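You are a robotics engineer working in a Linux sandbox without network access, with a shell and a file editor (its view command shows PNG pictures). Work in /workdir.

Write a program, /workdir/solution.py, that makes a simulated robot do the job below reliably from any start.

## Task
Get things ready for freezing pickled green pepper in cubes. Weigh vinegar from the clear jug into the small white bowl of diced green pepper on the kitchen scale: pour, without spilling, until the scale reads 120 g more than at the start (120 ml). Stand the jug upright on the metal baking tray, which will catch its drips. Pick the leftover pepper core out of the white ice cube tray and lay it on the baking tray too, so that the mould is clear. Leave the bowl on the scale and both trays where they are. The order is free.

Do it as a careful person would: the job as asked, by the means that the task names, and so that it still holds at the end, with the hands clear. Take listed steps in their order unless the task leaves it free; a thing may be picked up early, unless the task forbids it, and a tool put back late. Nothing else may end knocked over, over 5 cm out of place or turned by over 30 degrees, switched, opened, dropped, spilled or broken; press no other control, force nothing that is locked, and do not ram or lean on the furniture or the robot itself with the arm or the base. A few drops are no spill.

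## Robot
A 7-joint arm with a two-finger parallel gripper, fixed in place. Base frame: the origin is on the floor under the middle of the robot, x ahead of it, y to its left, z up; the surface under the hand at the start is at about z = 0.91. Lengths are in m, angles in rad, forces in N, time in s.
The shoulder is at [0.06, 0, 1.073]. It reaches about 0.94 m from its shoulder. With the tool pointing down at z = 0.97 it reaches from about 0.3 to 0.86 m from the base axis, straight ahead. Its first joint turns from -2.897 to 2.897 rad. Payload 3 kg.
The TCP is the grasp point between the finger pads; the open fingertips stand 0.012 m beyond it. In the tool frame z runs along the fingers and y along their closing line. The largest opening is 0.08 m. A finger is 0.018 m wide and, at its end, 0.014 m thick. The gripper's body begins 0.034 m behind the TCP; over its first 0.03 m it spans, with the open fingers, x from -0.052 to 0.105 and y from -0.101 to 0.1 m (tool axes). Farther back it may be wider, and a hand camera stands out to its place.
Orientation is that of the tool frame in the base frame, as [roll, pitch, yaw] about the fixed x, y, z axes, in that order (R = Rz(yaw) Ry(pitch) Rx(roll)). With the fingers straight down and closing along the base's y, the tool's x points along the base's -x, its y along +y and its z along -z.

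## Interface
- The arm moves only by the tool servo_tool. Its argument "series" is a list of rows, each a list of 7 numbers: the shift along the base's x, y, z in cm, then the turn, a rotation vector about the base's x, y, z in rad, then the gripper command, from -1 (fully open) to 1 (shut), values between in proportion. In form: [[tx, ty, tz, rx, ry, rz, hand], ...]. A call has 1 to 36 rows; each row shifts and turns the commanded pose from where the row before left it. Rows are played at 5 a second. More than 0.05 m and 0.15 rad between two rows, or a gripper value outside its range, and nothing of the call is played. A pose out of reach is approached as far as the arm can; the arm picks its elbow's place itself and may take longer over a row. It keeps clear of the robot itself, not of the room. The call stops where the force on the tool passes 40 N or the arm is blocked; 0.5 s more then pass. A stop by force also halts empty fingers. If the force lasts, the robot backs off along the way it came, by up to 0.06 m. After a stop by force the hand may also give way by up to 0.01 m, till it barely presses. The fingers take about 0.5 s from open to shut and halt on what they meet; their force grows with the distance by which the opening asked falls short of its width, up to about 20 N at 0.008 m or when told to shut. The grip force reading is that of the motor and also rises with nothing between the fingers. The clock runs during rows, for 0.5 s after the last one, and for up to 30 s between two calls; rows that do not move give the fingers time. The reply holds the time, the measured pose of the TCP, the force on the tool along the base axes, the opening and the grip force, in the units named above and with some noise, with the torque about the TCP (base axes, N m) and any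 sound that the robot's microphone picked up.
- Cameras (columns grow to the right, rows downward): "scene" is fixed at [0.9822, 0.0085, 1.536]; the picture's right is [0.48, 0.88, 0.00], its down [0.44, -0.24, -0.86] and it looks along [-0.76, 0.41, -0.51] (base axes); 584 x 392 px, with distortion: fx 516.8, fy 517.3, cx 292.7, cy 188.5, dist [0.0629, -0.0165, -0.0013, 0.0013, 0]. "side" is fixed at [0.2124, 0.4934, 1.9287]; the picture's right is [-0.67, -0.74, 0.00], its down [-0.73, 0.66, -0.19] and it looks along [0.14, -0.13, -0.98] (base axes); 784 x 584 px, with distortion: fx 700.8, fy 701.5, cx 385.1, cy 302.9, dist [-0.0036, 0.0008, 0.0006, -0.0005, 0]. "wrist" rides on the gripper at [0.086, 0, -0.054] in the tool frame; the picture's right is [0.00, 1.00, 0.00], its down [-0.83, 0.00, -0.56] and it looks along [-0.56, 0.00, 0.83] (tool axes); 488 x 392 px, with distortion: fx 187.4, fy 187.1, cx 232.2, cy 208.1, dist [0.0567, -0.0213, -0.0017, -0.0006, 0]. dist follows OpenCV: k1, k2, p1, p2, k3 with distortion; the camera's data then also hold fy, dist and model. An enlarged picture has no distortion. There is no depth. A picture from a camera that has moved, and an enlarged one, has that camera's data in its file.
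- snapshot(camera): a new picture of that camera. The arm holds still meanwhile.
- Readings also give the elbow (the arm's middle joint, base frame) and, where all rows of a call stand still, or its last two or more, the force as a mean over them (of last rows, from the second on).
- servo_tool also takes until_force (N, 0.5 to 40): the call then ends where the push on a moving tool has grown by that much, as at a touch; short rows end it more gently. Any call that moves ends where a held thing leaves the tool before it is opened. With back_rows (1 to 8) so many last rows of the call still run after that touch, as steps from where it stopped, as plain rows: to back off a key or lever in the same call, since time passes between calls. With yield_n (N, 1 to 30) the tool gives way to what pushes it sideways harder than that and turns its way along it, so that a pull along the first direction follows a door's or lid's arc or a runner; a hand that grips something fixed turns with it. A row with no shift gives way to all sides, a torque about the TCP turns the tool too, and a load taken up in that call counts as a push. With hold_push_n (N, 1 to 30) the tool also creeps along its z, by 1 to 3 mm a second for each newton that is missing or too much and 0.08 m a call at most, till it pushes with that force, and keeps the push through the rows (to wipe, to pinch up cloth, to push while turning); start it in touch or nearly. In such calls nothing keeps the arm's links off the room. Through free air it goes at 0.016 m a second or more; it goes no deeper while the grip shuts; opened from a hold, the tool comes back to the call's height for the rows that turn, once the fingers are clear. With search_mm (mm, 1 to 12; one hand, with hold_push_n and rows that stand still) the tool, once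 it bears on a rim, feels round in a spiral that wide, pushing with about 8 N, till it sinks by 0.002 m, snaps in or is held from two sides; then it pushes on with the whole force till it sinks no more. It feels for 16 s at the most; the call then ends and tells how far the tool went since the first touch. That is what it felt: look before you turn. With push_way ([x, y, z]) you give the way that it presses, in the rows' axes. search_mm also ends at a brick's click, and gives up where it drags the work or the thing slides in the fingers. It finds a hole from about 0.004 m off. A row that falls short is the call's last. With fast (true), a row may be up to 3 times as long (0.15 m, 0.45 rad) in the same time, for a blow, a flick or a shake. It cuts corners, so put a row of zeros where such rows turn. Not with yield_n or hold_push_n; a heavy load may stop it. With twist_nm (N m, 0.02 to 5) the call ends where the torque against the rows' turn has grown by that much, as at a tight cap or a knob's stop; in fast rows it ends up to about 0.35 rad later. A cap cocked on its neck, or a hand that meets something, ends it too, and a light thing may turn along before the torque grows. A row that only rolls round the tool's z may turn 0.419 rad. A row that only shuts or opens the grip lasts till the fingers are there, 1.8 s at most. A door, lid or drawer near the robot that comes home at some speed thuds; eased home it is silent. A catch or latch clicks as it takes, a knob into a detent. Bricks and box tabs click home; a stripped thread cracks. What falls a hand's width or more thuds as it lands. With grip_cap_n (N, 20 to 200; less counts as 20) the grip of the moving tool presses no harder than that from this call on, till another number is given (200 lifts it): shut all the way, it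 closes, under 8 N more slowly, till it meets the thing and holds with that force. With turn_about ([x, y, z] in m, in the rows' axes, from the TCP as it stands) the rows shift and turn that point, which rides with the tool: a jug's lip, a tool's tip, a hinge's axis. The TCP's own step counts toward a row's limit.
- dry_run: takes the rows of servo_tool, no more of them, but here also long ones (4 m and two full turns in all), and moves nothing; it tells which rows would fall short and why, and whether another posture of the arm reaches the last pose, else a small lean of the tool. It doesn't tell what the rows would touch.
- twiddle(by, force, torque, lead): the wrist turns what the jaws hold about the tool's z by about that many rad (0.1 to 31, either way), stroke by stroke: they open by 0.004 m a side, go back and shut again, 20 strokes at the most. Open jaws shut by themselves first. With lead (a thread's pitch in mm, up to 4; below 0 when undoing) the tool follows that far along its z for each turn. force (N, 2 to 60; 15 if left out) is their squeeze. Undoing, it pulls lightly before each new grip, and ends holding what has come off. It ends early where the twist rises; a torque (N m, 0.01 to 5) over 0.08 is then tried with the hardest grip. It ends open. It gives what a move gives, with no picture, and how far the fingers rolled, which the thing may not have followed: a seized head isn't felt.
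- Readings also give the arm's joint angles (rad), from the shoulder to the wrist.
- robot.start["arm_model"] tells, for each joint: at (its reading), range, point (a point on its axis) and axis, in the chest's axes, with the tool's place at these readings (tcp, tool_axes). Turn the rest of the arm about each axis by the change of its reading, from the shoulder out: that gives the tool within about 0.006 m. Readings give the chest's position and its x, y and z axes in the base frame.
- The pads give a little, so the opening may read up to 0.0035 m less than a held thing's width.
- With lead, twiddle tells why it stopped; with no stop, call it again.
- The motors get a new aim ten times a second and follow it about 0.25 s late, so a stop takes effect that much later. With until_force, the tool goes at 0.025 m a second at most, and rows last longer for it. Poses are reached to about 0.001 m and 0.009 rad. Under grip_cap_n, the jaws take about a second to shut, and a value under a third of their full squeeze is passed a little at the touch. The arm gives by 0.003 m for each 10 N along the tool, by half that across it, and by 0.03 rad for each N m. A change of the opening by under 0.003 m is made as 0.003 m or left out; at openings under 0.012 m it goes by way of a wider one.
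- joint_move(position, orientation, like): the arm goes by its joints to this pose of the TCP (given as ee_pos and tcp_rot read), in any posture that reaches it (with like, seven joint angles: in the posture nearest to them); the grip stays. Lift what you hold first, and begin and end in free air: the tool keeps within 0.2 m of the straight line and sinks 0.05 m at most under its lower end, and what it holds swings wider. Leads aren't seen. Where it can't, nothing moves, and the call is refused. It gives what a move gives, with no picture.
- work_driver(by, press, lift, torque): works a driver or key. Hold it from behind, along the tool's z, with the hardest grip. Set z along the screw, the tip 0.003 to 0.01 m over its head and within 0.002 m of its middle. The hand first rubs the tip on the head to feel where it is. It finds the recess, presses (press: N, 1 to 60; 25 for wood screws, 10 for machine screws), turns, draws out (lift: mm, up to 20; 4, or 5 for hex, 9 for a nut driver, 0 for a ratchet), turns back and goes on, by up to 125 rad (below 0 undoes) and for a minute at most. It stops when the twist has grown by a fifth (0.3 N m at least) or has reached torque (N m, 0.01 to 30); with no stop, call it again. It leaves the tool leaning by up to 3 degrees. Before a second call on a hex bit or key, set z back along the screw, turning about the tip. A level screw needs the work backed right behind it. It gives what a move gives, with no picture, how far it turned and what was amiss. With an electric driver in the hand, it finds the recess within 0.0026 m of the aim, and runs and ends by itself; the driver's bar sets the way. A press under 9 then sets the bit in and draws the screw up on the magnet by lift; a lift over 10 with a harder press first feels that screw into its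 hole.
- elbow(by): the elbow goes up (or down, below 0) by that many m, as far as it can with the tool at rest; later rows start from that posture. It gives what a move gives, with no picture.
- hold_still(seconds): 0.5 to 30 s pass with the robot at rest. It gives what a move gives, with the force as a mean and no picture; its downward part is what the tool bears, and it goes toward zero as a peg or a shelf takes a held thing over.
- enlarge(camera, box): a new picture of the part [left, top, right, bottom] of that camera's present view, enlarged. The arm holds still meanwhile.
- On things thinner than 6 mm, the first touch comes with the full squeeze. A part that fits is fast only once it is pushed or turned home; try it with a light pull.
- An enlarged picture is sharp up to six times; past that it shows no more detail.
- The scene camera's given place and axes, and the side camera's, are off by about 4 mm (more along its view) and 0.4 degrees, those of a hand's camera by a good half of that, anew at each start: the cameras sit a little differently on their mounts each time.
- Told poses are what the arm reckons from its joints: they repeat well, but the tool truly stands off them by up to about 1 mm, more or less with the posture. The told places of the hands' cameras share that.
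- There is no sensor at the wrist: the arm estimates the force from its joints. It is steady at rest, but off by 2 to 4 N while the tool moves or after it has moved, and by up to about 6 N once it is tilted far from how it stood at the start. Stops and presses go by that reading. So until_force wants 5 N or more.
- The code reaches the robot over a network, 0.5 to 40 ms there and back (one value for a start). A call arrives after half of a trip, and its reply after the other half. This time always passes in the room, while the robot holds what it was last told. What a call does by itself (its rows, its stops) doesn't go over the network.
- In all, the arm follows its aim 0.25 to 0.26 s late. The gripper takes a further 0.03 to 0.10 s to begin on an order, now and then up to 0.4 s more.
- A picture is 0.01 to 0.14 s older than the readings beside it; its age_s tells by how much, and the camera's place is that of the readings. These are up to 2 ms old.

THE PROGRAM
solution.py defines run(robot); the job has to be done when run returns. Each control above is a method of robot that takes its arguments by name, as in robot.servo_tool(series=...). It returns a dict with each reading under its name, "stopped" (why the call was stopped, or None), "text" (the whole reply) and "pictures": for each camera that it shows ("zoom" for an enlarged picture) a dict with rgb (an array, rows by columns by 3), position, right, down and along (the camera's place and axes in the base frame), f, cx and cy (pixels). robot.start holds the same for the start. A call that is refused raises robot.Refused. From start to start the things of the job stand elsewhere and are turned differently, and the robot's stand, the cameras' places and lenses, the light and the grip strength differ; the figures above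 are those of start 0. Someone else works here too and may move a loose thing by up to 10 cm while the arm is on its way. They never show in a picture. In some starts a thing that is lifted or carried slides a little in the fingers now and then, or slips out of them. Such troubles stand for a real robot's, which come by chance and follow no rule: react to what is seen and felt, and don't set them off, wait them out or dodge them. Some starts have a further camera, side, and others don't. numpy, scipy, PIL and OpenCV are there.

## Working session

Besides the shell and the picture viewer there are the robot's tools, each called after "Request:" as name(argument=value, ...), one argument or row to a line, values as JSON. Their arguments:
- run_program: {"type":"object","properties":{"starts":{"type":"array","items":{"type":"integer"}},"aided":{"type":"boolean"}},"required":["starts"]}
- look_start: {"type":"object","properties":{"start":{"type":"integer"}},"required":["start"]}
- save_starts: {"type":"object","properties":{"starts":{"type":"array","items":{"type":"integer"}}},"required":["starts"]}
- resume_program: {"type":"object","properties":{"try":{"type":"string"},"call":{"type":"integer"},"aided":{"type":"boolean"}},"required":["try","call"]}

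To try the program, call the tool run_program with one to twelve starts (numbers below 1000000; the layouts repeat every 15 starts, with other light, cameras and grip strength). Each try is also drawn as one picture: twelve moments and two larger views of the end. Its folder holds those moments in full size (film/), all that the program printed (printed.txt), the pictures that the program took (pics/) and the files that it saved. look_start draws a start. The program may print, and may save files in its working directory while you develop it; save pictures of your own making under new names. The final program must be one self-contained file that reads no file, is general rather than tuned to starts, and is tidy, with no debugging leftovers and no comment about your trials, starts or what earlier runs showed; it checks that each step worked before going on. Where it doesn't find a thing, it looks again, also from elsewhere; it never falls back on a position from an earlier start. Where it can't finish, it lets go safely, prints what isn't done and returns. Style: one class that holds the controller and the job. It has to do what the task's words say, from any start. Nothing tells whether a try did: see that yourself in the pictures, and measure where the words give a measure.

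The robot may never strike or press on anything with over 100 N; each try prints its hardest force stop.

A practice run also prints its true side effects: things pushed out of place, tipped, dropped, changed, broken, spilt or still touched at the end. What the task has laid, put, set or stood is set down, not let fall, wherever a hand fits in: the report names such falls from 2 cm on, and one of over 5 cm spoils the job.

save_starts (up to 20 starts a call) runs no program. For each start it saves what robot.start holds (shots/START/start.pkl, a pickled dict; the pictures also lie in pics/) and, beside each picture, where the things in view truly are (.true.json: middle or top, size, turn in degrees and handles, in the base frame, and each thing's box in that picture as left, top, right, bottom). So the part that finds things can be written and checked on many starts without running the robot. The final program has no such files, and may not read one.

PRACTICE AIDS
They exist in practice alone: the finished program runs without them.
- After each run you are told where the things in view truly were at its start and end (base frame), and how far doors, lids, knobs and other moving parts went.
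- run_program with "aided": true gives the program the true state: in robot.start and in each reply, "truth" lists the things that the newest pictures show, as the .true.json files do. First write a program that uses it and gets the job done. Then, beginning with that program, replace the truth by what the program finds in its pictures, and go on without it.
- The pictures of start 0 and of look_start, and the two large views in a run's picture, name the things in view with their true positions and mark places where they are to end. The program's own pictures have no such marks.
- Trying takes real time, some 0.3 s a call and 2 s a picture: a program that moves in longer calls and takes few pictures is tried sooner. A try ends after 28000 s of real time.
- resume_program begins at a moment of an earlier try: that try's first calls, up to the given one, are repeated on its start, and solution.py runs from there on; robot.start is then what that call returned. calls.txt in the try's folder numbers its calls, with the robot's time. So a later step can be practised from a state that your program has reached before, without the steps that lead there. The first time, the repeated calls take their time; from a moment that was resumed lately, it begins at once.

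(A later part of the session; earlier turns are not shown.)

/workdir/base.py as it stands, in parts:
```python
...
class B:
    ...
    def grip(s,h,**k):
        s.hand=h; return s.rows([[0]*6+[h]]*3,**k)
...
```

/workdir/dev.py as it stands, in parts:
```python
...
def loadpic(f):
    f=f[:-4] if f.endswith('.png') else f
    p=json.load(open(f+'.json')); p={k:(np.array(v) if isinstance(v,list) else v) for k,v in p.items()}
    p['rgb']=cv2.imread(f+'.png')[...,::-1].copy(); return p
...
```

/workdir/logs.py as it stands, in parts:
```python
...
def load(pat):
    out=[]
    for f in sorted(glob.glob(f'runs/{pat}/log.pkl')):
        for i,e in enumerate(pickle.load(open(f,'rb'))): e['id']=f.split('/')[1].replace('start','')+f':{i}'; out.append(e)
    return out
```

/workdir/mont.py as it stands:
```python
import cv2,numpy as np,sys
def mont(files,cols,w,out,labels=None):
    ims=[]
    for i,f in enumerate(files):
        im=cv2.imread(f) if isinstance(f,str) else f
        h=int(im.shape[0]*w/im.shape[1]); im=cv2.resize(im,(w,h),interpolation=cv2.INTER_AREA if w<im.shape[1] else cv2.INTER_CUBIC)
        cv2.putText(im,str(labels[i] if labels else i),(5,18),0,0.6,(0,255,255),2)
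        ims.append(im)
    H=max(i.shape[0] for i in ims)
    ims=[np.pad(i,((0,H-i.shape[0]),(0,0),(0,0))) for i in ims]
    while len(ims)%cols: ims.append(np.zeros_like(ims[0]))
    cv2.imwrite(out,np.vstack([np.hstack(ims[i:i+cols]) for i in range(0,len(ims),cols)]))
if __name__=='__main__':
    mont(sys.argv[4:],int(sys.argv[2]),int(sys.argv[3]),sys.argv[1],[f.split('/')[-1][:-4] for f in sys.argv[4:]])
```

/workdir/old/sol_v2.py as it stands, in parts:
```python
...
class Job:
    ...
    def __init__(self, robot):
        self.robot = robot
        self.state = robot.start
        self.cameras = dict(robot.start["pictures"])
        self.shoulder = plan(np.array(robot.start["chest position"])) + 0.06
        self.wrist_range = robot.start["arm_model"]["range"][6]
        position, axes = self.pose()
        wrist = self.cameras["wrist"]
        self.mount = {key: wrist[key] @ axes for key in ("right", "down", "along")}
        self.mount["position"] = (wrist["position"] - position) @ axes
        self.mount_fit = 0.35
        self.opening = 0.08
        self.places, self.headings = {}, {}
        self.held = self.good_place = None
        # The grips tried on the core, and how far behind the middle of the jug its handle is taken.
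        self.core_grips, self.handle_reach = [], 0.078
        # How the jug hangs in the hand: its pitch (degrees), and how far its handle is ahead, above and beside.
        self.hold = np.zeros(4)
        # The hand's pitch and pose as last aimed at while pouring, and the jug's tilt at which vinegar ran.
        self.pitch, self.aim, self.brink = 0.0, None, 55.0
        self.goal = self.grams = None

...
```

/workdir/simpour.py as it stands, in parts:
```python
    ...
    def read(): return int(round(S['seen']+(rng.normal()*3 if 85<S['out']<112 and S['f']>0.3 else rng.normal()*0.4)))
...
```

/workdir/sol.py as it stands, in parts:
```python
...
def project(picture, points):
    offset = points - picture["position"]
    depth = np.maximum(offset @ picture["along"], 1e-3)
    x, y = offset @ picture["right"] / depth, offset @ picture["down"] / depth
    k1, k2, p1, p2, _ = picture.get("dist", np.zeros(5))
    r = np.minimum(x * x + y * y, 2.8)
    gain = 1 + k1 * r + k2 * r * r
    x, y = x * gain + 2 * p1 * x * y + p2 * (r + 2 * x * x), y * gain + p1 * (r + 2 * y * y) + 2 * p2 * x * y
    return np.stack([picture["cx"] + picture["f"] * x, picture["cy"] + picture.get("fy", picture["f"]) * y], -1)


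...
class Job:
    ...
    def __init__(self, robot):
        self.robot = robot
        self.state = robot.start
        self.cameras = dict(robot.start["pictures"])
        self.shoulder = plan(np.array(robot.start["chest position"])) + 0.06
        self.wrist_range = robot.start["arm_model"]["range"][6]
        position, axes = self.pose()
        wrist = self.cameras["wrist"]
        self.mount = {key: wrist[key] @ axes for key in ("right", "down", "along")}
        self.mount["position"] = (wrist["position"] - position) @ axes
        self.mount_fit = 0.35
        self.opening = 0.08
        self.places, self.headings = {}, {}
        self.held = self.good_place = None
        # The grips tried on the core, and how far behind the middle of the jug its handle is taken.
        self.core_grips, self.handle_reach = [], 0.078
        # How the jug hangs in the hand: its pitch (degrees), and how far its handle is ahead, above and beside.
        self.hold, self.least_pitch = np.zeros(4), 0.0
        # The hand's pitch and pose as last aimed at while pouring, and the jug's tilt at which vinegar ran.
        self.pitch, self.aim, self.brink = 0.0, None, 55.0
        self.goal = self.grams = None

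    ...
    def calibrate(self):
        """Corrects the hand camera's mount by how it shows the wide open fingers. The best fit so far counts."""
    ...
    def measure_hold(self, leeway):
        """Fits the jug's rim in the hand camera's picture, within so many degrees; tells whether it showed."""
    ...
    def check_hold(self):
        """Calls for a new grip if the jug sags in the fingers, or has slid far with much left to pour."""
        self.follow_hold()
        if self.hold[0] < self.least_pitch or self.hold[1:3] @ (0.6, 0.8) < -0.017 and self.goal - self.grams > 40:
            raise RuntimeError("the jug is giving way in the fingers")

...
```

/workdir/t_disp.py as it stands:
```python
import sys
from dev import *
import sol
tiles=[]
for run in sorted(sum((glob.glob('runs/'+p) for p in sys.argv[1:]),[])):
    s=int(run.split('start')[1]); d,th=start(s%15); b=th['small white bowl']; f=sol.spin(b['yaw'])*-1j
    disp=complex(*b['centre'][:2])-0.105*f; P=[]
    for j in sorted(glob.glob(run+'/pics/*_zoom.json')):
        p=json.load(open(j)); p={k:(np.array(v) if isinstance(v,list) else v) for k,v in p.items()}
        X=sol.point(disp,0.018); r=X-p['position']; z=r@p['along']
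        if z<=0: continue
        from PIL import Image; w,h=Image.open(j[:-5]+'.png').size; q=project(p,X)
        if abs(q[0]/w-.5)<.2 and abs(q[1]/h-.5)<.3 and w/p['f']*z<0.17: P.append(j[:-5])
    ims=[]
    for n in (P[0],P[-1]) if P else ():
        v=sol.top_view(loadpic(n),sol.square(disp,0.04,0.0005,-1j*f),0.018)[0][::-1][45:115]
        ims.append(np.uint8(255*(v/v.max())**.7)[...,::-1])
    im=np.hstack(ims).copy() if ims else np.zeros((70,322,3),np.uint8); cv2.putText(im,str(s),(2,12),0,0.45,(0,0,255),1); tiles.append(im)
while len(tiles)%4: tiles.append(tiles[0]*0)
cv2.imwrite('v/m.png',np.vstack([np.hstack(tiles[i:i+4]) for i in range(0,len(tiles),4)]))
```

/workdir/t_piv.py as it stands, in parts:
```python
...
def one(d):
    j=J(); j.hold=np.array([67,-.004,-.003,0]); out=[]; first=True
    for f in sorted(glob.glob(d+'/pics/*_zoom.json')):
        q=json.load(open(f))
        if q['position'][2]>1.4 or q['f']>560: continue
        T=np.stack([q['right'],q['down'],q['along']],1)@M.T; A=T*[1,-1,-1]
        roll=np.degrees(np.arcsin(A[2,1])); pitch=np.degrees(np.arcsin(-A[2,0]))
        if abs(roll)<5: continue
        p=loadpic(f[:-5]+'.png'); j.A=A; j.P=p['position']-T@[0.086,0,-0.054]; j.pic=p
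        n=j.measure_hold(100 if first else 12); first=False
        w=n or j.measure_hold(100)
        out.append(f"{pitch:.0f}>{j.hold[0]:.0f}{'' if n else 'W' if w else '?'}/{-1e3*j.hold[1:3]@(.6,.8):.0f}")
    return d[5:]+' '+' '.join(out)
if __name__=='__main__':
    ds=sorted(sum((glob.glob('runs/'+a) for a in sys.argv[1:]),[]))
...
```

View /workdir/v/a147.png

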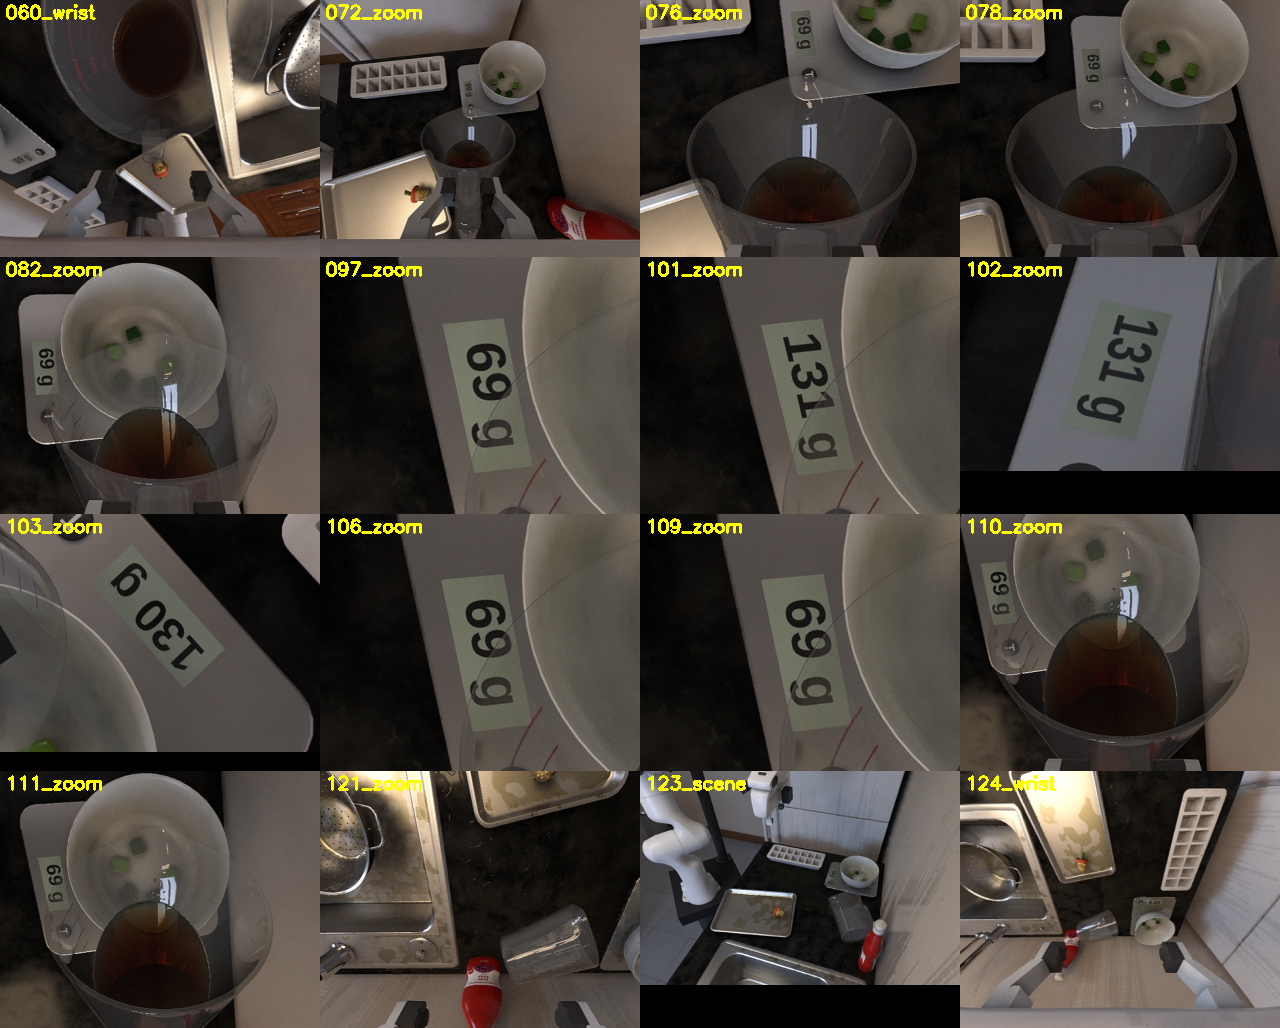

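```bash
cd /workdir && cat > t_slide.py <<'E'
import sys,glob,json,os,numpy as np
from multiprocessing import Pool
from dev import loadpic
import sol
from sol import *
class J(Job):
    def __init__(s): s.mount={'position':np.zeros(3)}; s.mount_fit=0.35
    def pose(s): return s.P,s.A
    def enlarge(s,c,pts): return s.pic
    def snapshot(s,c): return s.pic
    def holds_something(s): return True
    def set(s,f):
        p=loadpic(f[:-5]+'.png'); T=np.stack([p['right'],p['down'],p['along']],1)@M.T
        s.A=T*[1,-1,-1]; s.P=p['position']-T@[0.086,0,-0.054]-s.A@s.mount['position']; s.pic=p
al=np.array([-0.56,0,0.83]); al/=np.linalg.norm(al); ri=np.array([0,1.,0]); M=np.stack([ri,np.cross(al,ri),al],1)
def one(d):
    j=J(); out=[]; state='free'
    for f in sorted(glob.glob(d+'/pics/*_wrist.json'))[1:4]:
        j.set(f); j.calibrate()
    for f in sorted(glob.glob(d+'/pics/*_zoom.json')):
        q=json.load(open(f))
        if q['position'][2]>1.4 or q['f']>560: continue
        T=np.stack([q['right'],q['down'],q['along']],1)@M.T; A=T*[1,-1,-1]
        roll=np.degrees(np.arcsin(A[2,1])); pitch=np.degrees(np.arcsin(-A[2,0]))
        if abs(roll)<3 and abs(pitch)<3: state='free'; continue
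        if abs(roll)>15 or pitch<-66: continue
        if state=='free':
            if abs(pitch+44)>1.5: continue
            j.hold=np.array([67,-.004,-.003,0]); state='lift'; out.append('|')
        if abs(roll)>5: state='pour'
        elif state=='pour': state='back'
        if state=='back': continue
        j.set(f); keep=j.hold.copy()
        n=j.measure_hold(100 if q['f']<260 else 12) or j.measure_hold(100)
        if n: out.append(f"{pitch:.0f}>{j.hold[0]:.0f}/{-1e3*j.hold[1:3]@(.6,.8):.0f}")
    return d[5:].replace('_start',' ')+' '+' '.join(out)
if __name__=='__main__':
    ds=sorted(sum((glob.glob('runs/'+a) for a in sys.argv[1:]),[]))
    for r in Pool(os.cpu_count()).imap(one,ds): print(r[:230],flush=True)
E
time python3 t_slide.py '050_*' '062_*' '063_*' '071_*' '075_*' '074_start12'
```

```text
050 105 | -44>74/5 -44>74/4 -39>74/4 -30>73/5 -30>74/6 -9>73/8 -7>73/7 -10>74/6
050 106 | -44>69/1 -44>69/2 -35>70/0 -25>70/-0 -25>70/-0 -5>69/1 -3>69/2 -7>69/2
050 107 | -44>34/2
050 108 | -44>70/6 -44>71/8 -38>72/5 -25>73/5 -25>73/5 -7>72/6 -5>72/6 -9>71/7
050 109 | -44>64/3 -49>65/4 -50>76/4 -42>76/4 -32>77/3 -32>77/3 -12>76/5 -10>76/6 -13>76/6
050 110 | -43>71/-0 -44>70/-1 -37>71/-1 -27>70/2 -27>70/2 -6>70/0 -3>69/4 -8>69/1
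050 111 | -44>74/6 -44>74/5 -40>74/6 -29>74/5 -29>74/4 -10>74/6 -7>74/6 -11>73/7
050 112 | -44>68/1 -44>71/1 -39>72/-2 -27>72/0 -27>73/-2 -8>72/2 -6>71/-0 -9>72/-1
050 113 | -43>74/5 -44>74/6 -40>74/5 -30>75/3 -30>75/3 -9>74/7 -7>74/7 -11>73/7
050 114 | -44>67/-0 -44>68/-1 -35>69/-2 -24>68/-0 -24>69/-3 -4>68/-0 -2>68/0 -5>68/0
050 115 | -44>65/5 -44>73/4 -40>73/4 -28>73/4 -28>73/4 -8>72/5 -6>72/6 -10>72/5
050 116 | -44>71/8 -44>72/6 -38>72/4 -27>72/4 -27>72/4 -8>72/6 -6>71/6 -9>71/6
062 117 | -44>72/5 -44>72/4 -38>72/4 -27>72/4 -27>72/4 -8>71/5 -5>71/5 -9>71/6
062 118 | -43>68/2 -44>71/3 -37>70/3 -26>71/2 -26>71/2 -6>70/5 -3>70/5 -7>70/5
062 119 | -44>64/8 -50>85/-2 -50>85/-1 -50>78/4 -34>78/5 -34>78/6 -14>78/6 -12>77/6 -15>77/6
062 120 | -44>73/3 -44>73/4 -39>73/4 -28>73/3 -28>73/3 -9>72/5 -7>72/4 -10>72/5
062 121 | -44>70/2 -44>69/4 -36>70/3 -25>70/4 -25>70/4 -5>70/5 -3>70/5 -7>70/5
062 122 | -44>58/2 -56>82/4 -56>81/7 -48>81/5 -36>81/5 -36>81/6 -18>81/4 -15>81/5 -19>81/4
062 123 | -44>67/4 -44>68/4 -34>68/6 -24>69/5 -24>69/5 -5>69/4 -2>69/4 -6>69/4
062 124 | -44>77/5 -44>78/5 -44>78/5 -34>78/5 -34>78/4 -14>77/6 -12>78/6 -15>78/6
063 125 | -44>75/3 -44>77/6 -44>77/6
063 126 | -44>74/5 -44>74/7 -40>74/6 -30>74/6 -30>74/7 -10>74/7 -8>74/7 -11>74/7
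063 127 | -44>75/3 -44>74/4 -41>75/4 -30>75/4 -30>75/4 -10>74/5 -8>74/6 -11>74/5
063 128 | -44>70/1 -44>72/2 -38>71/2 -28>73/1 -28>73/1 -8>72/2 -6>72/3 -9>72/3
063 129 | -44>72/4 -43>73/6 -40>73/6 -29>73/6 -29>73/6 -9>72/6 -7>72/6 -11>72/6
063 130 | -44>58/4 -56>80/5 -56>80/6 -47>80/5 -36>80/4 -36>80/4 -16>80/5 -14>80/5 -18>80/5
063 131 | -44>72/5 -44>72/4 -39>72/5 -28>71/5 -28>71/5 -7>72/7 -5>72/7 -9>72/6
063 132 
063 133 | -44>67/3 -44>75/3 -41>74/4 -29>74/6 -29>74/6 -9>74/5 -8>74/5 -11>74/6
063 134 | -44>61/3 -52>87/-2 -51>87/-2 -53>80/6 -36>80/7 -36>80/6 -17>80/4 -14>80/5 -18>80/5
071 135 | -44>74/6 -44>74/8 -40>74/8 -31>74/4 -31>74/4 -11>75/5 -9>75/5 -12>74/6
071 136 | -43>71/3 -44>72/3 -38>71/3 -27>71/3 -27>71/3 -7>70/4 -5>70/4 -8>70/4
071 137 | -44>70/-1 -44>70/-1 -37>70/-0 -26>71/-2 -26>70/-1 -7>70/0 -4>70/-0 -8>70/0
071 138 | -44>78/18 -44>78/20 -38>78/19 -38>76/28 -38>77/23 | -44>71/4 -44>71/4 -38>72/3 -26>72/3 -26>73/3 -8>71/5 -5>71/5
071 139 | -44>53/3 -56>79/7 -56>79/7 -45>79/3 -34>80/4 -34>80/4 -16>79/4 -13>79/5 -17>79/5
071 140 | -44>66/6 -44>65/5 -32>67/3 -22>66/4 -22>67/2 -3>66/4 -1>66/5 -3>66/4
071 141 | -44>72/4 -44>72/4 -38>72/5 -28>73/4 -28>72/5 -8>71/6 -6>71/5 -9>71/6
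071 142 | -44>67/2 -44>67/3 -33>67/3 -22>67/3 -22>67/3 -3>66/4 -1>66/4 -4>66/4
071 143 | -44>76/11 -44>76/11 -42>74/15 -30>76/11 -30>76/11 -10>70/12 5>52/13 6>48/14 | -44>70/4 -44>69/4 -36>70/4 -25>69/4 -25>69/3 -4>68/5 -6>68/5
071 144 | -44>70/8 -44>71/4 -37>72/4 -27>72/4 -27>72/4 -7>69/12 -5>70/8 -8>71/5
074 12 | -44>68/1 -44>68/2 -35>68/2 -24>68/2 -24>68/2 -3>67/3 -3>67/3 -22>66/9 | -44>59/6 -56>77/6 -55>78/5 -44>79/5 -34>78/5 -34>78/5 -17>77/6 -17>77/6 -31>77/6 | -44>62/2 -52>63/0 -60>79/3 -60>76/4 -60>85/6 -51>86/4 -41>86/4 -41
075 145 | -44>78/6 -44>79/6 -46>80/5 -36>79/5 -35>79/5 -15>79/6 -13>79/6 -17>79/5 -17>79/5 -34>79/6
075 146 | -44>70/3 -44>70/3 -36>70/3 -26>70/2 -26>70/3 -5>69/4 -3>69/4 -6>68/5 -7>68/5 -23>69/4
075 147 | -44>82/12 -44>83/13 -49>83/13 -39>83/17 -39>83/17 -22>66/17 -22>67/16
075 148 | -44>75/9 -44>76/10 -43>76/9 -32>77/16 -32>77/16 -11>62/19 -11>62/19 -16>62/19 | -43>73/3 -43>74/3 -41>74/4 -29>75/2 -29>75/2 -9>73/6 -7>73/6 -11>73/5 -11>73/6 -27>73/5
075 149 | -44>63/3 -52>88/-2 -52>88/-1 -46>81/4 -35>80/4 -35>80/4 -17>80/6 -14>80/5 -18>80/6 -18>80/5 -35>79/11
075 150 | -44>72/8 -44>76/8 -42>76/9 -32>76/9 -32>76/8 -12>76/9 -10>76/9 -13>75/10 -12>75/9 -29>73/20
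075 151 | -44>66/5 -44>68/3 -34>69/3 -24>69/3 -24>69/2 -4>67/4 -2>67/4 -5>67/4 -5>67/5 -22>67/4
075 152 | -44>69/3 -44>69/3 -36>70/3 -26>70/3 -26>69/3 -7>70/4 -4>70/3 -7>69/5 -8>70/4 -24>69/6
075 153 | -44>76/6 -44>77/6 -42>77/4 -32>77/5 -32>77/4 -13>76/9 -10>76/9 -13>76/9 -14>76/9 -30>75/9
075 154 | -44>71/4 -44>71/3 -37>72/3 -27>72/3 -27>72/3 -7>70/4 -4>70/5 -8>70/5 -8>70/4 -26>71/4
real	1m8.722s
user	2m3.622s
sys	0m5.664s
```

```bash
cd /workdir
python3 - <<'E'
s=open('sol.py').read()
def rep(a,b):
    global s
    assert s.count(a)==1,(s.count(a),a)
    s=s.replace(a,b)
rep('''        self.hold, self.least_pitch = np.zeros(4), 0.0
''','''        self.hold = np.zeros(4)
        # The pitch in the hand below which the jug sags, and the slide beyond which the pads cannot tilt it.
        self.least_pitch, self.slide_limit = 0.0, 0.0105
''')
rep('''        if self.hold[0] < self.least_pitch or self.hold[1:3] @ (0.6, 0.8) < -0.017 and self.goal - self.grams > 40:
''','''        slid = -self.hold[1:3] @ (0.6, 0.8) > self.slide_limit + (0.003 if self.aim else 0)
        if self.hold[0] < self.least_pitch or slid and self.goal - self.grams > 40:
            # The limit grows, so that a camera that sits askew does not reject every grip.
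            self.slide_limit = min(self.slide_limit + 0.0015, 0.017)
''')
open('sol.py','w').write(s)
E
awk 'length>120' sol.py; cp sol.py old/sol_v4.py; cp sol.py solution.py; python3 -c "import solution"; diff old/sol_v3.py solution.py
```

```text
262c262,264
<         self.hold, self.least_pitch = np.zeros(4), 0.0
---
>         self.hold = np.zeros(4)
>         # The pitch in the hand below which the jug sags, and the slide beyond which the pads cannot tilt it.
>         self.least_pitch, self.slide_limit = 0.0, 0.0105
867c869,872
<         if self.hold[0] < self.least_pitch or self.hold[1:3] @ (0.6, 0.8) < -0.017 and self.goal - self.grams > 40:
---
>         slid = -self.hold[1:3] @ (0.6, 0.8) > self.slide_limit + (0.003 if self.aim else 0)
>         if self.hold[0] < self.least_pitch or slid and self.goal - self.grams > 40:
>             # The limit grows, so that a camera that sits askew does not reject every grip.
>             self.slide_limit = min(self.slide_limit + 0.0015, 0.017)
```

Request:
run_program(
  starts=[155,156,157,158,159,160,161,162,163,164],
)

```text
start 155: the program ran to its end; ended at 192 s after 222 calls; force stops 0; side effects: none; picture: runs/076_start155/film.png
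truly, at the start (base frame, m): measuring jug middle [0.51, 0.377, 0.982], turned -69.0 degrees; small white bowl middle [0.436, 0.591, 0.961], turned 135.0 degrees; tray top [0.348, 0.206, 0.914], turned 144.0 degrees; red pepper core middle [0.162, 0.428, 0.958], turned -140.0 degrees; ice cube tray middle [0.181, 0.421, 0.926], turned -135.0 degrees; freezer door middle [-0.233, 0.655, 1.265], turned to 0.0 degrees (shut 0.0, open 112.0)
truly, at the end (base frame, m): measuring jug middle [0.404, 0.164, 0.986], turned -51.0 degrees; small white bowl middle [0.436, 0.591, 0.961], turned 135.0 degrees; tray top [0.348, 0.206, 0.914], turned 144.0 degrees; red pepper core middle [0.279, 0.256, 0.931], turned -142.0 degrees; kitchen scale tare button middle [0.4, 0.477, 0.929], slid to -0.0 (shut 0.0, open 0.002); green pepper chunk middle [0.419, 0.581, 0.935], turned -153.0 degrees; green pepper chunk middle [0.441, 0.555, 0.935], turned -91.0 degrees; green pepper chunk middle [0.405, 0.608, 0.935], turned 151.0 degrees; green pepper chunk middle [0.447, 0.592, 0.935], turned -44.0 degrees; kitchen scale middle [0.421, 0.577, 0.919], turned -45.0 degrees; green pepper chunk middle [0.458, 0.612, 0.935], turned 18.0 degrees; ice cube tray middle [0.181, 0.421, 0.926], turned -135.0 degrees; baking tray middle [0.348, 0.206, 0.919], turned 144.0 degrees; dish soap flip lid middle [0.746, 0.393, 1.129], turned to -0.0 degrees (shut 0.0, open 150.0)
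truly, parts that move: freezer door turns from 0 (shut) to 112 (open) degrees: 0 at the start, 0 to 0 on the way, 0 at the end; kitchen scale tare button slides from 0 (shut) to 2 (open) mm: -0 at the start, -0 to -0 on the way, -0 at the end; dish soap flip lid turns from 0 (shut) to 150 (open) degrees: -0 at the start, -0 to -0 on the way, -0 at the end; tap spout turns from 0 (shut) to 60 (open) degrees: 0 at the start, 0 to 0 on the way, 0 at the end
The scale reads 119 g more than at the start.

start 156: the program ran to its end; ended at 216 s after 236 calls; force stops 0; side effects: none; picture: runs/076_start156/film.png
truly, at the start (base frame, m): measuring jug middle [0.556, 0.308, 0.982], turned 138.0 degrees; small white bowl middle [0.374, 0.6, 0.961], turned 135.0 degrees; tray top [0.328, 0.195, 0.914], turned 133.0 degrees; red pepper core middle [0.1, 0.437, 0.958], turned -140.0 degrees; dish soap flip lid middle [0.685, 0.402, 1.129], turned to -0.0 degrees (shut 0.0, open 150.0); baking tray middle [0.328, 0.195, 0.919], turned 133.0 degrees; dish soap middle [0.685, 0.402, 1.016], turned -45.0 degrees; kitchen scale tare button middle [0.338, 0.486, 0.929], slid to -0.0 (shut 0.0, open 0.002)
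truly, at the end (base frame, m): measuring jug middle [0.376, 0.142, 0.986], turned -47.0 degrees; small white bowl middle [0.374, 0.6, 0.961], turned 135.0 degrees; red pepper core middle [0.277, 0.262, 0.931], turned -141.0 degrees; kitchen scale tare button middle [0.338, 0.486, 0.929], slid to -0.0 (shut 0.0, open 0.002); green pepper chunk middle [0.348, 0.582, 0.935], turned -157.0 degrees; green pepper chunk middle [0.377, 0.571, 0.935], turned -95.0 degrees; green pepper chunk middle [0.382, 0.59, 0.935], turned -23.0 degrees; green pepper chunk middle [0.354, 0.617, 0.935], turned 153.0 degrees; kitchen scale middle [0.36, 0.586, 0.919], turned -45.0 degrees; green pepper chunk middle [0.382, 0.619, 0.935], turned 2.0 degrees; ice cube tray middle [0.12, 0.43, 0.926], turned -135.0 degrees; dish soap flip lid middle [0.685, 0.402, 1.129], turned to -0.0 degrees (shut 0.0, open 150.0); baking tray middle [0.328, 0.195, 0.919], turned 133.0 degrees
truly, parts that move: dish soap flip lid turns from 0 (shut) to 150 (open) degrees: -0 at the start, -0 to -0 on the way, -0 at the end; kitchen scale tare button slides from 0 (shut) to 2 (open) mm: -0 at the start, -0 to -0 on the way, -0 at the end; tap spout turns from 0 (shut) to 60 (open) degrees: 0 at the start, 0 to 0 on the way, 0 at the end
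The scale reads 120 g more than at the start.

start 157: the program ran to its end; ended at 158 s after 191 calls; force stops 0; side effects: none; picture: runs/076_start157/film.png
truly, at the start (base frame, m): measuring jug middle [0.547, 0.401, 0.982], turned 86.0 degrees; small white bowl middle [0.429, 0.646, 0.961], turned 135.0 degrees; tray top [0.351, 0.272, 0.914], turned 135.0 degrees; red pepper core middle [0.155, 0.483, 0.958], turned -140.0 degrees; baking tray middle [0.351, 0.272, 0.919], turned 135.0 degrees; dish soap flip lid middle [0.739, 0.448, 1.129], turned to -0.0 degrees (shut 0.0, open 150.0); kitchen scale tare button middle [0.392, 0.532, 0.929], slid to -0.0 (shut 0.0, open 0.002); dish soap middle [0.74, 0.448, 1.016], turned -45.0 degrees
truly, at the end (base frame, m): measuring jug middle [0.401, 0.221, 0.986], turned -48.0 degrees; small white bowl middle [0.429, 0.646, 0.961], turned 135.0 degrees; tray top [0.351, 0.272, 0.914], turned 135.0 degrees; red pepper core middle [0.289, 0.331, 0.931], turned -141.0 degrees; kitchen scale tare button middle [0.392, 0.532, 0.929], slid to -0.0 (shut 0.0, open 0.002); green pepper chunk middle [0.416, 0.605, 0.935], turned -47.0 degrees; green pepper chunk middle [0.436, 0.617, 0.935], turned -6.0 degrees; green pepper chunk middle [0.434, 0.645, 0.935], turned -147.0 degrees; kitchen scale middle [0.414, 0.632, 0.919], turned -45.0 degrees; green pepper chunk middle [0.463, 0.625, 0.935], turned 34.0 degrees; green pepper chunk middle [0.463, 0.669, 0.935], turned 93.0 degrees; ice cube tray middle [0.174, 0.477, 0.926], turned -135.0 degrees; baking tray middle [0.351, 0.272, 0.919], turned 135.0 degrees; dish soap flip lid middle [0.739, 0.448, 1.129], turned to -0.0 degrees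 (shut 0.0, open 150.0); top sink unit drawer middle [0.351, 0.393, 0.788], slid to 0.0 (shut 0.0, open 0.475)
truly, parts that move: dish soap flip lid turns from 0 (shut) to 150 (open) degrees: -0 at the start, -0 to -0 on the way, -0 at the end; kitchen scale tare button slides from 0 (shut) to 2 (open) mm: -0 at the start, -0 to -0 on the way, -0 at the end; top sink unit drawer slides from 0 (shut) to 475 (open) mm: 0 at the start, 0 to 0 on the way, 0 at the end; freezer door turns from 0 (shut) to 112 (open) degrees: 0 at the start, 0 to 0 on the way, 0 at the end; second sink unit drawer slides from 0 (shut) to 475 (open) mm: 0 at the start, 0 to 0 on the way, 0 at the end; third sink unit drawer slides from 0 (shut) to 475 (open) mm: 0 at the start, 0 to 0 on the way, 0 at the end
The scale reads 121 g more than at the start.

start 158: the program ran to its end; ended at 146 s after 176 calls; force stops 0; side effects: none; picture: runs/076_start158/film.png
truly, at the start (base frame, m): measuring jug middle [0.553, 0.351, 0.982], turned 148.0 degrees; small white bowl middle [0.477, 0.562, 0.961], turned 135.0 degrees; tray top [0.4, 0.187, 0.914], turned 135.0 degrees; red pepper core middle [0.203, 0.399, 0.958], turned -140.0 degrees; baking tray middle [0.4, 0.187, 0.919], turned 135.0 degrees
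truly, at the end (base frame, m): measuring jug middle [0.45, 0.135, 0.986], turned -55.0 degrees; small white bowl middle [0.477, 0.562, 0.961], turned 135.0 degrees; tray top [0.4, 0.187, 0.914], turned 135.0 degrees; red pepper core middle [0.339, 0.245, 0.931], turned -141.0 degrees; kitchen scale tare button middle [0.441, 0.448, 0.929], slid to -0.0 (shut 0.0, open 0.002); green pepper chunk middle [0.452, 0.547, 0.935], turned -151.0 degrees; green pepper chunk middle [0.475, 0.538, 0.935], turned -95.0 degrees; green pepper chunk middle [0.452, 0.579, 0.935], turned 153.0 degrees; green pepper chunk middle [0.486, 0.555, 0.935], turned -38.0 degrees; kitchen scale middle [0.463, 0.548, 0.919], turned -45.0 degrees; green pepper chunk middle [0.489, 0.585, 0.935], turned 6.0 degrees; ice cube tray middle [0.223, 0.392, 0.926], turned -135.0 degrees; baking tray middle [0.4, 0.187, 0.919], turned 135.0 degrees; dish soap flip lid middle [0.788, 0.364, 1.129], turned to -0.0 degrees (shut 0.0, open 150.0)
truly, parts that move: kitchen scale tare button slides from 0 (shut) to 2 (open) mm: -0 at the start, -0 to -0 on the way, -0 at the end; dish soap flip lid turns from 0 (shut) to 150 (open) degrees: -0 at the start, -0 to -0 on the way, -0 at the end
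The scale reads 119 g more than at the start.

start 159: the program ran to its end; ended at 152 s after 169 calls; force stops 0; side effects: none; picture: runs/076_start159/film.png
truly, at the start (base frame, m): measuring jug middle [0.317, -0.564, 0.982], turned 47.0 degrees; small white bowl middle [0.601, -0.403, 0.961], turned 45.0 degrees; tray top [0.164, -0.301, 0.914], turned 60.0 degrees; red pepper core middle [0.438, -0.129, 0.958], turned 130.0 degrees; dish soap flip lid middle [0.403, -0.714, 1.129], turned to -0.0 degrees (shut 0.0, open 150.0); tap spout middle [0.085, -0.905, 1.182], turned to 0.0 degrees (shut 0.0, open 60.0)
truly, at the end (base frame, m): measuring jug middle [0.187, -0.257, 0.986], turned -146.0 degrees; small white bowl middle [0.601, -0.403, 0.961], turned 45.0 degrees; tray top [0.164, -0.301, 0.914], turned 60.0 degrees; red pepper core middle [0.12, -0.372, 0.931], turned 129.0 degrees; kitchen scale tare button middle [0.487, -0.367, 0.929], slid to -0.0 (shut 0.0, open 0.002); green pepper chunk middle [0.579, -0.383, 0.935], turned 117.0 degrees; green pepper chunk middle [0.562, -0.402, 0.935], turned 179.0 degrees; green pepper chunk middle [0.584, -0.409, 0.935], turned -121.0 degrees; green pepper chunk middle [0.611, -0.384, 0.935], turned 61.0 degrees; kitchen scale middle [0.587, -0.389, 0.919], turned -135.0 degrees; green pepper chunk middle [0.611, -0.411, 0.935], turned -85.0 degrees; ice cube tray middle [0.431, -0.149, 0.926], turned 135.0 degrees; dish soap flip lid middle [0.403, -0.714, 1.129], turned to -0.0 degrees (shut 0.0, open 150.0); baking tray middle [0.164, -0.301, 0.919], turned 60.0 degrees
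truly, parts that move: dish soap flip lid turns from 0 (shut) to 150 (open) degrees: -0 at the start, -0 to -0 on the way, -0 at the end; tap spout turns from 0 (shut) to 60 (open) degrees: 0 at the start, 0 to 0 on the way, 0 at the end; kitchen scale tare button slides from 0 (shut) to 2 (open) mm: -0 at the start, -0 to -0 on the way, -0 at the end; freezer door turns from 0 (shut) to 112 (open) degrees: 0 at the start, 0 to 0 on the way, 0 at the end
The scale reads 120 g more than at the start.

start 160: the program ran to its end; ended at 205 s after 221 calls; force stops 0; side effects: none; picture: runs/076_start160/film.png
truly, at the start (base frame, m): measuring jug middle [0.688, -0.112, 0.982], turned 5.0 degrees; small white bowl middle [0.732, 0.11, 0.961], turned 90.0 degrees; tray top [0.398, -0.179, 0.914], turned -10.0 degrees; red pepper core middle [0.423, 0.188, 0.958], turned 175.0 degrees; baking tray middle [0.398, -0.179, 0.919], turned -10.0 degrees; kitchen scale tare button middle [0.626, 0.055, 0.929], slid to -0.0 (shut 0.0, open 0.002)
truly, at the end (base frame, m): measuring jug middle [0.336, -0.179, 0.986], turned -99.0 degrees; small white bowl middle [0.732, 0.11, 0.961], turned 90.0 degrees; tray top [0.398, -0.179, 0.914], turned -10.0 degrees; red pepper core middle [0.478, -0.196, 0.931], turned -179.0 degrees; kitchen scale tare button middle [0.626, 0.055, 0.929], slid to -0.0 (shut 0.0, open 0.002); green pepper chunk middle [0.705, 0.115, 0.935], turned 164.0 degrees; green pepper chunk middle [0.709, 0.092, 0.935], turned -141.0 degrees; green pepper chunk middle [0.727, 0.132, 0.935], turned 106.0 degrees; green pepper chunk middle [0.742, 0.107, 0.935], turned -95.0 degrees; kitchen scale middle [0.712, 0.11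, 0.919], turned -90.0 degrees; green pepper chunk middle [0.763, 0.103, 0.935], turned -21.0 degrees; ice cube tray middle [0.432, 0.17, 0.926], turned -180.0 degrees; dish soap flip lid middle [0.812, -0.25, 1.129], turned to -0.0 degrees (shut 0.0, open 150.0); top sink unit drawer middle [0.526, 0.03, 0.788], slid to 0.0 (shut 0.0, open 0.475)
truly, parts that move: kitchen scale tare button slides from 0 (shut) to 2 (open) mm: -0 at the start, -0 to -0 on the way, -0 at the end; dish soap flip lid turns from 0 (shut) to 150 (open) degrees: -0 at the start, -0 to -0 on the way, -0 at the end; top sink unit drawer slides from 0 (shut) to 475 (open) mm: 0 at the start, 0 to 0 on the way, 0 at the end; second sink unit drawer slides from 0 (shut) to 475 (open) mm: 0 at the start, 0 to 0 on the way, 0 at the end; tap spout turns from 0 (shut) to 60 (open) degrees: 0 at the start, 0 to 0 on the way, 0 at the end
The scale reads 120 g more than at the start.

start 161: the program ran to its end; ended at 204 s after 212 calls; force stops 0; side effects: none; picture: runs/076_start161/film.png
truly, at the start (base frame, m): measuring jug middle [0.634, -0.084, 0.982], turned 110.0 degrees; small white bowl middle [0.703, 0.16, 0.961], turned 90.0 degrees; tray top [0.384, -0.082, 0.914], turned 109.0 degrees; red pepper core middle [0.394, 0.238, 0.958], turned 175.0 degrees; kitchen scale tare button middle [0.597, 0.105, 0.929], slid to -0.0 (shut 0.0, open 0.002); baking tray middle [0.384, -0.082, 0.919], turned 109.0 degrees; green pepper chunk middle [0.68, 0.139, 0.935], turned -139.0 degrees; ice cube tray middle [0.403, 0.22, 0.926], turned -180.0 degrees; green pepper chunk middle [0.674, 0.171, 0.935], turned 166.0 degrees; green pepper chunk middle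 [0.709, 0.13, 0.935], turned -82.0 degrees; dish soap flip lid middle [0.783, -0.2, 1.129], turned to -0.0 degrees (shut 0.0, open 150.0); kitchen scale middle [0.683, 0.16, 0.919], turned -90.0 degrees; green pepper chunk middle [0.697, 0.189, 0.935], turned 107.0 degrees; green pepper chunk middle [0.733, 0.151, 0.935], turned -22.0 degrees
truly, at the end (base frame, m): measuring jug middle [0.365, -0.033, 0.986], turned -95.0 degrees; small white bowl middle [0.703, 0.16, 0.961], turned 90.0 degrees; tray top [0.384, -0.082, 0.914], turned 109.0 degrees; red pepper core middle [0.41, -0.16, 0.931], turned 174.0 degrees; kitchen scale tare button middle [0.597, 0.105, 0.929], slid to -0.0 (shut 0.0, open 0.002); green pepper chunk middle [0.681, 0.175, 0.935], turned 169.0 degrees; green pepper chunk middle [0.686, 0.13, 0.935], turned -140.0 degrees; green pepper chunk middle [0.705, 0.138, 0.935], turned -58.0 degrees; kitchen scale middle [0.683, 0.16, 0.919], turned -90.0 degrees; green pepper chunk middle [0.717, 0.182, 0.935], turned 39.0 degrees; green pepper chunk middle [0.729, 0.158, 0.936], turned -29.0 degrees; ice cube tray middle [0.403, 0.22, 0.926], turned -180.0 degrees; top sink unit drawer middle [0.526, 0.08, 0.788], slid to 0.0 (shut 0.0, open 0.475); baking tray middle [0.384, -0.082, 0.919], turned 109.0 degrees; dish soap flip lid middle [0.783, -0.2, 1.129], turned to -0.0 degrees (shut 0.0, open 150.0)
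truly, parts that move: kitchen scale tare button slides from 0 (shut) to 2 (open) mm: -0 at the start, -0 to -0 on the way, -0 at the end; dish soap flip lid turns from 0 (shut) to 150 (open) degrees: -0 at the start, -0 to -0 on the way, -0 at the end; top sink unit drawer slides from 0 (shut) to 475 (open) mm: 0 at the start, 0 to 0 on the way, 0 at the end; second sink unit drawer slides from 0 (shut) to 475 (open) mm: 0 at the start, 0 to 0 on the way, 0 at the end; tap spout turns from 0 (shut) to 60 (open) degrees: 0 at the start, 0 to 0 on the way, 0 at the end
The scale reads 120 g more than at the start.

start 162: the program ran to its end; ended at 152 s after 169 calls; force stops 0; side effects: none; picture: runs/076_start162/film.png
truly, at the start (base frame, m): measuring jug middle [0.677, 0.342, 0.982], turned -161.0 degrees; small white bowl middle [0.477, 0.633, 0.961], turned 135.0 degrees; tray top [0.431, 0.18, 0.914], turned -124.0 degrees; red pepper core middle [0.203, 0.47, 0.958], turned -140.0 degrees; baking tray middle [0.431, 0.18, 0.919], turned -124.0 degrees; dish soap flip lid middle [0.788, 0.435, 1.129], turned to -0.0 degrees (shut 0.0, open 150.0)
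truly, at the end (base frame, m): measuring jug middle [0.408, 0.12, 0.986], turned -52.0 degrees; small white bowl middle [0.477, 0.633, 0.961], turned 135.0 degrees; tray top [0.431, 0.18, 0.914], turned -124.0 degrees; red pepper core middle [0.478, 0.25, 0.931], turned -140.0 degrees; kitchen scale tare button middle [0.441, 0.519, 0.929], slid to -0.0 (shut 0.0, open 0.002); green pepper chunk middle [0.457, 0.606, 0.935], turned -102.0 degrees; green pepper chunk middle [0.441, 0.626, 0.935], turned -146.0 degrees; green pepper chunk middle [0.488, 0.626, 0.935], turned -171.0 degrees; kitchen scale middle [0.463, 0.619, 0.919], turned -45.0 degrees; green pepper chunk middle [0.453, 0.666, 0.935], turned 156.0 degrees; green pepper chunk middle [0.496, 0.651, 0.935], turned 39.0 degrees; ice cube tray middle [0.223, 0.463, 0.926], turned -135.0 degrees; dish soap flip lid middle [0.788, 0.435, 1.129], turned to -0.0 degrees (shut 0.0, open 150.0)
truly, parts that move: dish soap flip lid turns from 0 (shut) to 150 (open) degrees: -0 at the start, -0 to -0 on the way, -0 at the end; kitchen scale tare button slides from 0 (shut) to 2 (open) mm: -0 at the start, -0 to -0 on the way, -0 at the end; tap spout turns from 0 (shut) to 60 (open) degrees: 0 at the start, 0 to 0 on the way, 0 at the end
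The scale reads 120 g more than at the start.

start 163: the program ran to its end; ended at 157 s after 176 calls; force stops 0; side effects: none; picture: runs/076_start163/film.png
truly, at the start (base frame, m): measuring jug middle [0.596, 0.296, 0.982], turned -148.0 degrees; small white bowl middle [0.472, 0.557, 0.961], turned 135.0 degrees; tray top [0.395, 0.182, 0.914], turned 135.0 degrees; red pepper core middle [0.198, 0.394, 0.958], turned -140.0 degrees; ice cube tray middle [0.218, 0.387, 0.926], turned -135.0 degrees; kitchen scale tare button middle [0.436, 0.443, 0.929], slid to -0.0 (shut 0.0, open 0.002); baking tray middle [0.395, 0.182, 0.919], turned 135.0 degrees
truly, at the end (base frame, m): measuring jug middle [0.447, 0.13, 0.986], turned -56.0 degrees; small white bowl middle [0.472, 0.557, 0.961], turned 135.0 degrees; tray top [0.395, 0.182, 0.914], turned 135.0 degrees; red pepper core middle [0.329, 0.239, 0.931], turned -144.0 degrees; kitchen scale tare button middle [0.436, 0.443, 0.929], slid to -0.0 (shut 0.0, open 0.002); green pepper chunk middle [0.446, 0.542, 0.935], turned -150.0 degrees; green pepper chunk middle [0.47, 0.537, 0.935], turned -98.0 degrees; green pepper chunk middle [0.442, 0.568, 0.935], turned 151.0 degrees; green pepper chunk middle [0.493, 0.544, 0.935], turned -26.0 degrees; kitchen scale middle [0.458, 0.543, 0.919], turned -45.0 degrees; green pepper chunk middle [0.486, 0.566, 0.935], turned 21.0 degrees; ice cube tray middle [0.218, 0.387, 0.926], turned -135.0 degrees; baking tray middle [0.395, 0.182, 0.919], turned 135.0 degrees; dish soap flip lid middle [0.783, 0.359, 1.129], turned to -0.0 degrees (shut 0.0, open 150.0)
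truly, parts that move: kitchen scale tare button slides from 0 (shut) to 2 (open) mm: -0 at the start, -0 to -0 on the way, -0 at the end; dish soap flip lid turns from 0 (shut) to 150 (open) degrees: -0 at the start, -0 to -0 on the way, -0 at the end; tap spout turns from 0 (shut) to 60 (open) degrees: 0 at the start, 0 to 0 on the way, 0 at the end
The scale reads 120 g more than at the start.

start 164: the program ran to its end; ended at 160 s after 179 calls; force stops 0; side effects: none; picture: runs/076_start164/film.png
truly, at the start (base frame, m): measuring jug middle [0.278, 0.71, 0.982], turned 80.0 degrees; small white bowl middle [0.09, 0.778, 0.961], turned 180.0 degrees; tray top [0.3, 0.458, 0.914], turned 180.0 degrees; red pepper core middle [0.012, 0.469, 0.958], turned -95.0 degrees; ice cube tray middle [0.03, 0.478, 0.926], turned -90.0 degrees; baking tray middle [0.3, 0.458, 0.919], turned 180.0 degrees; kitchen scale tare button middle [0.145, 0.672, 0.929], slid to -0.0 (shut 0.0, open 0.002); green pepper chunk middle [0.079, 0.749, 0.935], turned -104.0 degrees
truly, at the end (base frame, m): measuring jug middle [0.376, 0.454, 0.986], turned -20.0 degrees; small white bowl middle [0.09, 0.778, 0.961], turned 180.0 degrees; tray top [0.3, 0.458, 0.914], turned 180.0 degrees; red pepper core middle [0.218, 0.456, 0.931], turned -92.0 degrees; kitchen scale tare button middle [0.145, 0.672, 0.929], slid to -0.0 (shut 0.0, open 0.002); green pepper chunk middle [0.082, 0.754, 0.935], turned -101.0 degrees; green pepper chunk middle [0.103, 0.758, 0.935], turned -35.0 degrees; green pepper chunk middle [0.053, 0.778, 0.935], turned -160.0 degrees; kitchen scale middle [0.09, 0.758, 0.919], turned 0.0 degrees; green pepper chunk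 middle [0.101, 0.791, 0.935], turned 49.0 degrees; green pepper chunk middle [0.079, 0.795, 0.935], turned 50.0 degrees; ice cube tray middle [0.031, 0.478, 0.926], turned -90.0 degrees; baking tray middle [0.3, 0.458, 0.919], turned 180.0 degrees; dish soap flip lid middle [0.45, 0.857, 1.129], turned to -0.0 degrees (shut 0.0, open 150.0)
truly, parts that move: kitchen scale tare button slides from 0 (shut) to 2 (open) mm: -0 at the start, -0 to -0 on the way, -0 at the end; dish soap flip lid turns from 0 (shut) to 150 (open) degrees: -0 at the start, -0 to -0 on the way, -0 at the end
The scale reads 120 g more than at the start.
```

```bash
cd /workdir; python3 t_disp.py '076_*'; cp v/m.png v/d76.png; python3 t_slide.py '076_*'; python3 - <<'E'
import cv2,glob
from mont import mont
ds=sorted(glob.glob('runs/076_*'))
mont([cv2.imread(sorted(glob.glob(d+'/film/*.png'))[-1]) for d in ds],4,380,'v/e76.png',[d[-3:] for d in ds])
rows=[]
for s in (155,156,160,161):
    fs=sorted(glob.glob(f'runs/076_start{s}/film/*.png'))[2:10]; rows+=[(cv2.imread(f),f"{s} {f.split('_')[-1][:-4]}") for f in fs]
mont([r[0] for r in rows],8,240,'v/s76.png',[r[1] for r in rows])
E
cmp solution.py old/sol_v4.py && cmp solution.py runs/076_start164/solution.py && echo same; grep -n '#' solution.py | grep -v '^[0-9]*:[-.+# ]*$'; grep -nE 'open\(|pickle|truth|print\(' solution.py
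```

```text
076 155 | -43>67/2 -44>68/0 -34>70/-1 -25>70/-2 -25>70/-2 -5>68/-0 -3>68/0 -6>67/1 -7>68/1 -23>68/1
076 156 | -44>80/11 -44>81/13 -44>81/12 -41>81/13 -41>81/13 -41>80/13 | -44>71/3 -44>71/4 -37>71/4 -27>71/3 -27>71/2 -7>70/5 -4>70/4 -8>69/5 -8>69/5 -24>70/6
076 157 | -44>71/4 -44>73/4 -39>73/3 -29>73/4 -29>73/4 -9>72/5 -6>72/5 -10>73/5 -10>73/5 -27>72/7
076 158 | -43>70/6 -44>75/3 -41>75/4 -30>75/2 -30>74/2 -10>75/4 -8>74/4 -11>74/4 -12>74/4 -29>75/3
076 159 | -44>72/3 -44>72/3 -38>71/3 -27>72/3 -27>72/2 -7>72/3 -5>70/4 -8>70/4 -9>71/4 -25>71/4
076 160 | -44>63/0 -51>73/0 -51>75/1 -42>75/-2 -31>77/-3 -31>77/-6 -12>76/-2 -10>76/-2 -13>76/-2 -13>76/-2 -30>76/-1
076 161 | -44>80/13 -44>81/13 -44>81/13 -42>81/13 -42>81/13 -41>80/17 | -44>70/-1 -44>71/-2 -37>70/-1 -26>71/-1 -26>70/0 -6>70/0 -4>69/3 -7>69/3 -8>69/1 -24>70/-0
076 162 | -44>72/4 -44>72/5 -38>72/5 -28>73/4 -28>72/4 -8>71/6 -6>71/6 -9>71/6 -10>71/5 -26>70/11
076 163 | -44>70/2 -44>70/3 -36>68/7 -24>69/3 -24>70/2 -5>69/4 -3>69/4 -7>69/4 -7>69/4 -24>70/4
076 164 | -44>77/-4 -44>74/3 -41>74/3 -30>75/2 -30>75/2 -10>74/3 -8>74/3 -11>74/4 -12>74/3 -29>75/3
same
17:# Heights of the things, and of the hand on its ways.
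20:# The corners of the hand's body, from the TCP.
22:# The display's place on the scale, whose heading points away from the reader.
24:# Points of the jug, from the middle of its base, with x toward the spout.
28:# The height at which its wall is pinched, and the part of the tray in which it stands flat.
31:# The display's characters, 0 to 9 and g.
47:    cv2.resize(np.float32([[".-+#".index(mark) for mark in row] for row in FONT.split()[k::11]]),
107:# Each thing's edges, level by level; the turn (degrees) after which it looks the same; the least fit that counts.
121:# The edges of an open finger as the hand camera sees them (y + iz in mm), and of both fingers in the hand's axes.
259:        # The grips tried on the core, and how far behind the middle of the jug its handle is taken.
261:        # How the jug hangs in the hand: its pitch (degrees), and how far its handle is ahead, above and beside.
263:        # The pitch in the hand below which the jug sags, and the slide beyond which the pads cannot tilt it.
265:        # The hand's pitch and pose as last aimed at while pouring, and the jug's tilt at which vinegar ran.
269:    # Moving the arm
377:    # Looking
640:            # The air is free toward the things that have been found, so the hand looks out from there.
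652:    # The core
695:        # The core is soft: close in small steps, and stop at the first firm touch.
743:    # The jug
819:        # Fingers that meet under the top of the handle try again a little higher.
871:            # The limit grows, so that a camera that sits askew does not reject every grip.
908:            # Fingertips too near the jug's wall keep it from pivoting, so the next grip is farther back.
987:        # The jug may swing in the fingers as the hand turns, so the hand's lean is set twice.
1040:    # The job
1072:            print(f"Nothing is done: {trouble}.")
1076:            print(f"Not done: the core is not laid on the baking tray ({trouble}).")
1079:            print(f"Not done: weighing the vinegar and standing the jug on the baking tray ({trouble}).")
1081:            print(f"The scale reads {self.grams - self.goal + AMOUNT} g more than at the start.")
```

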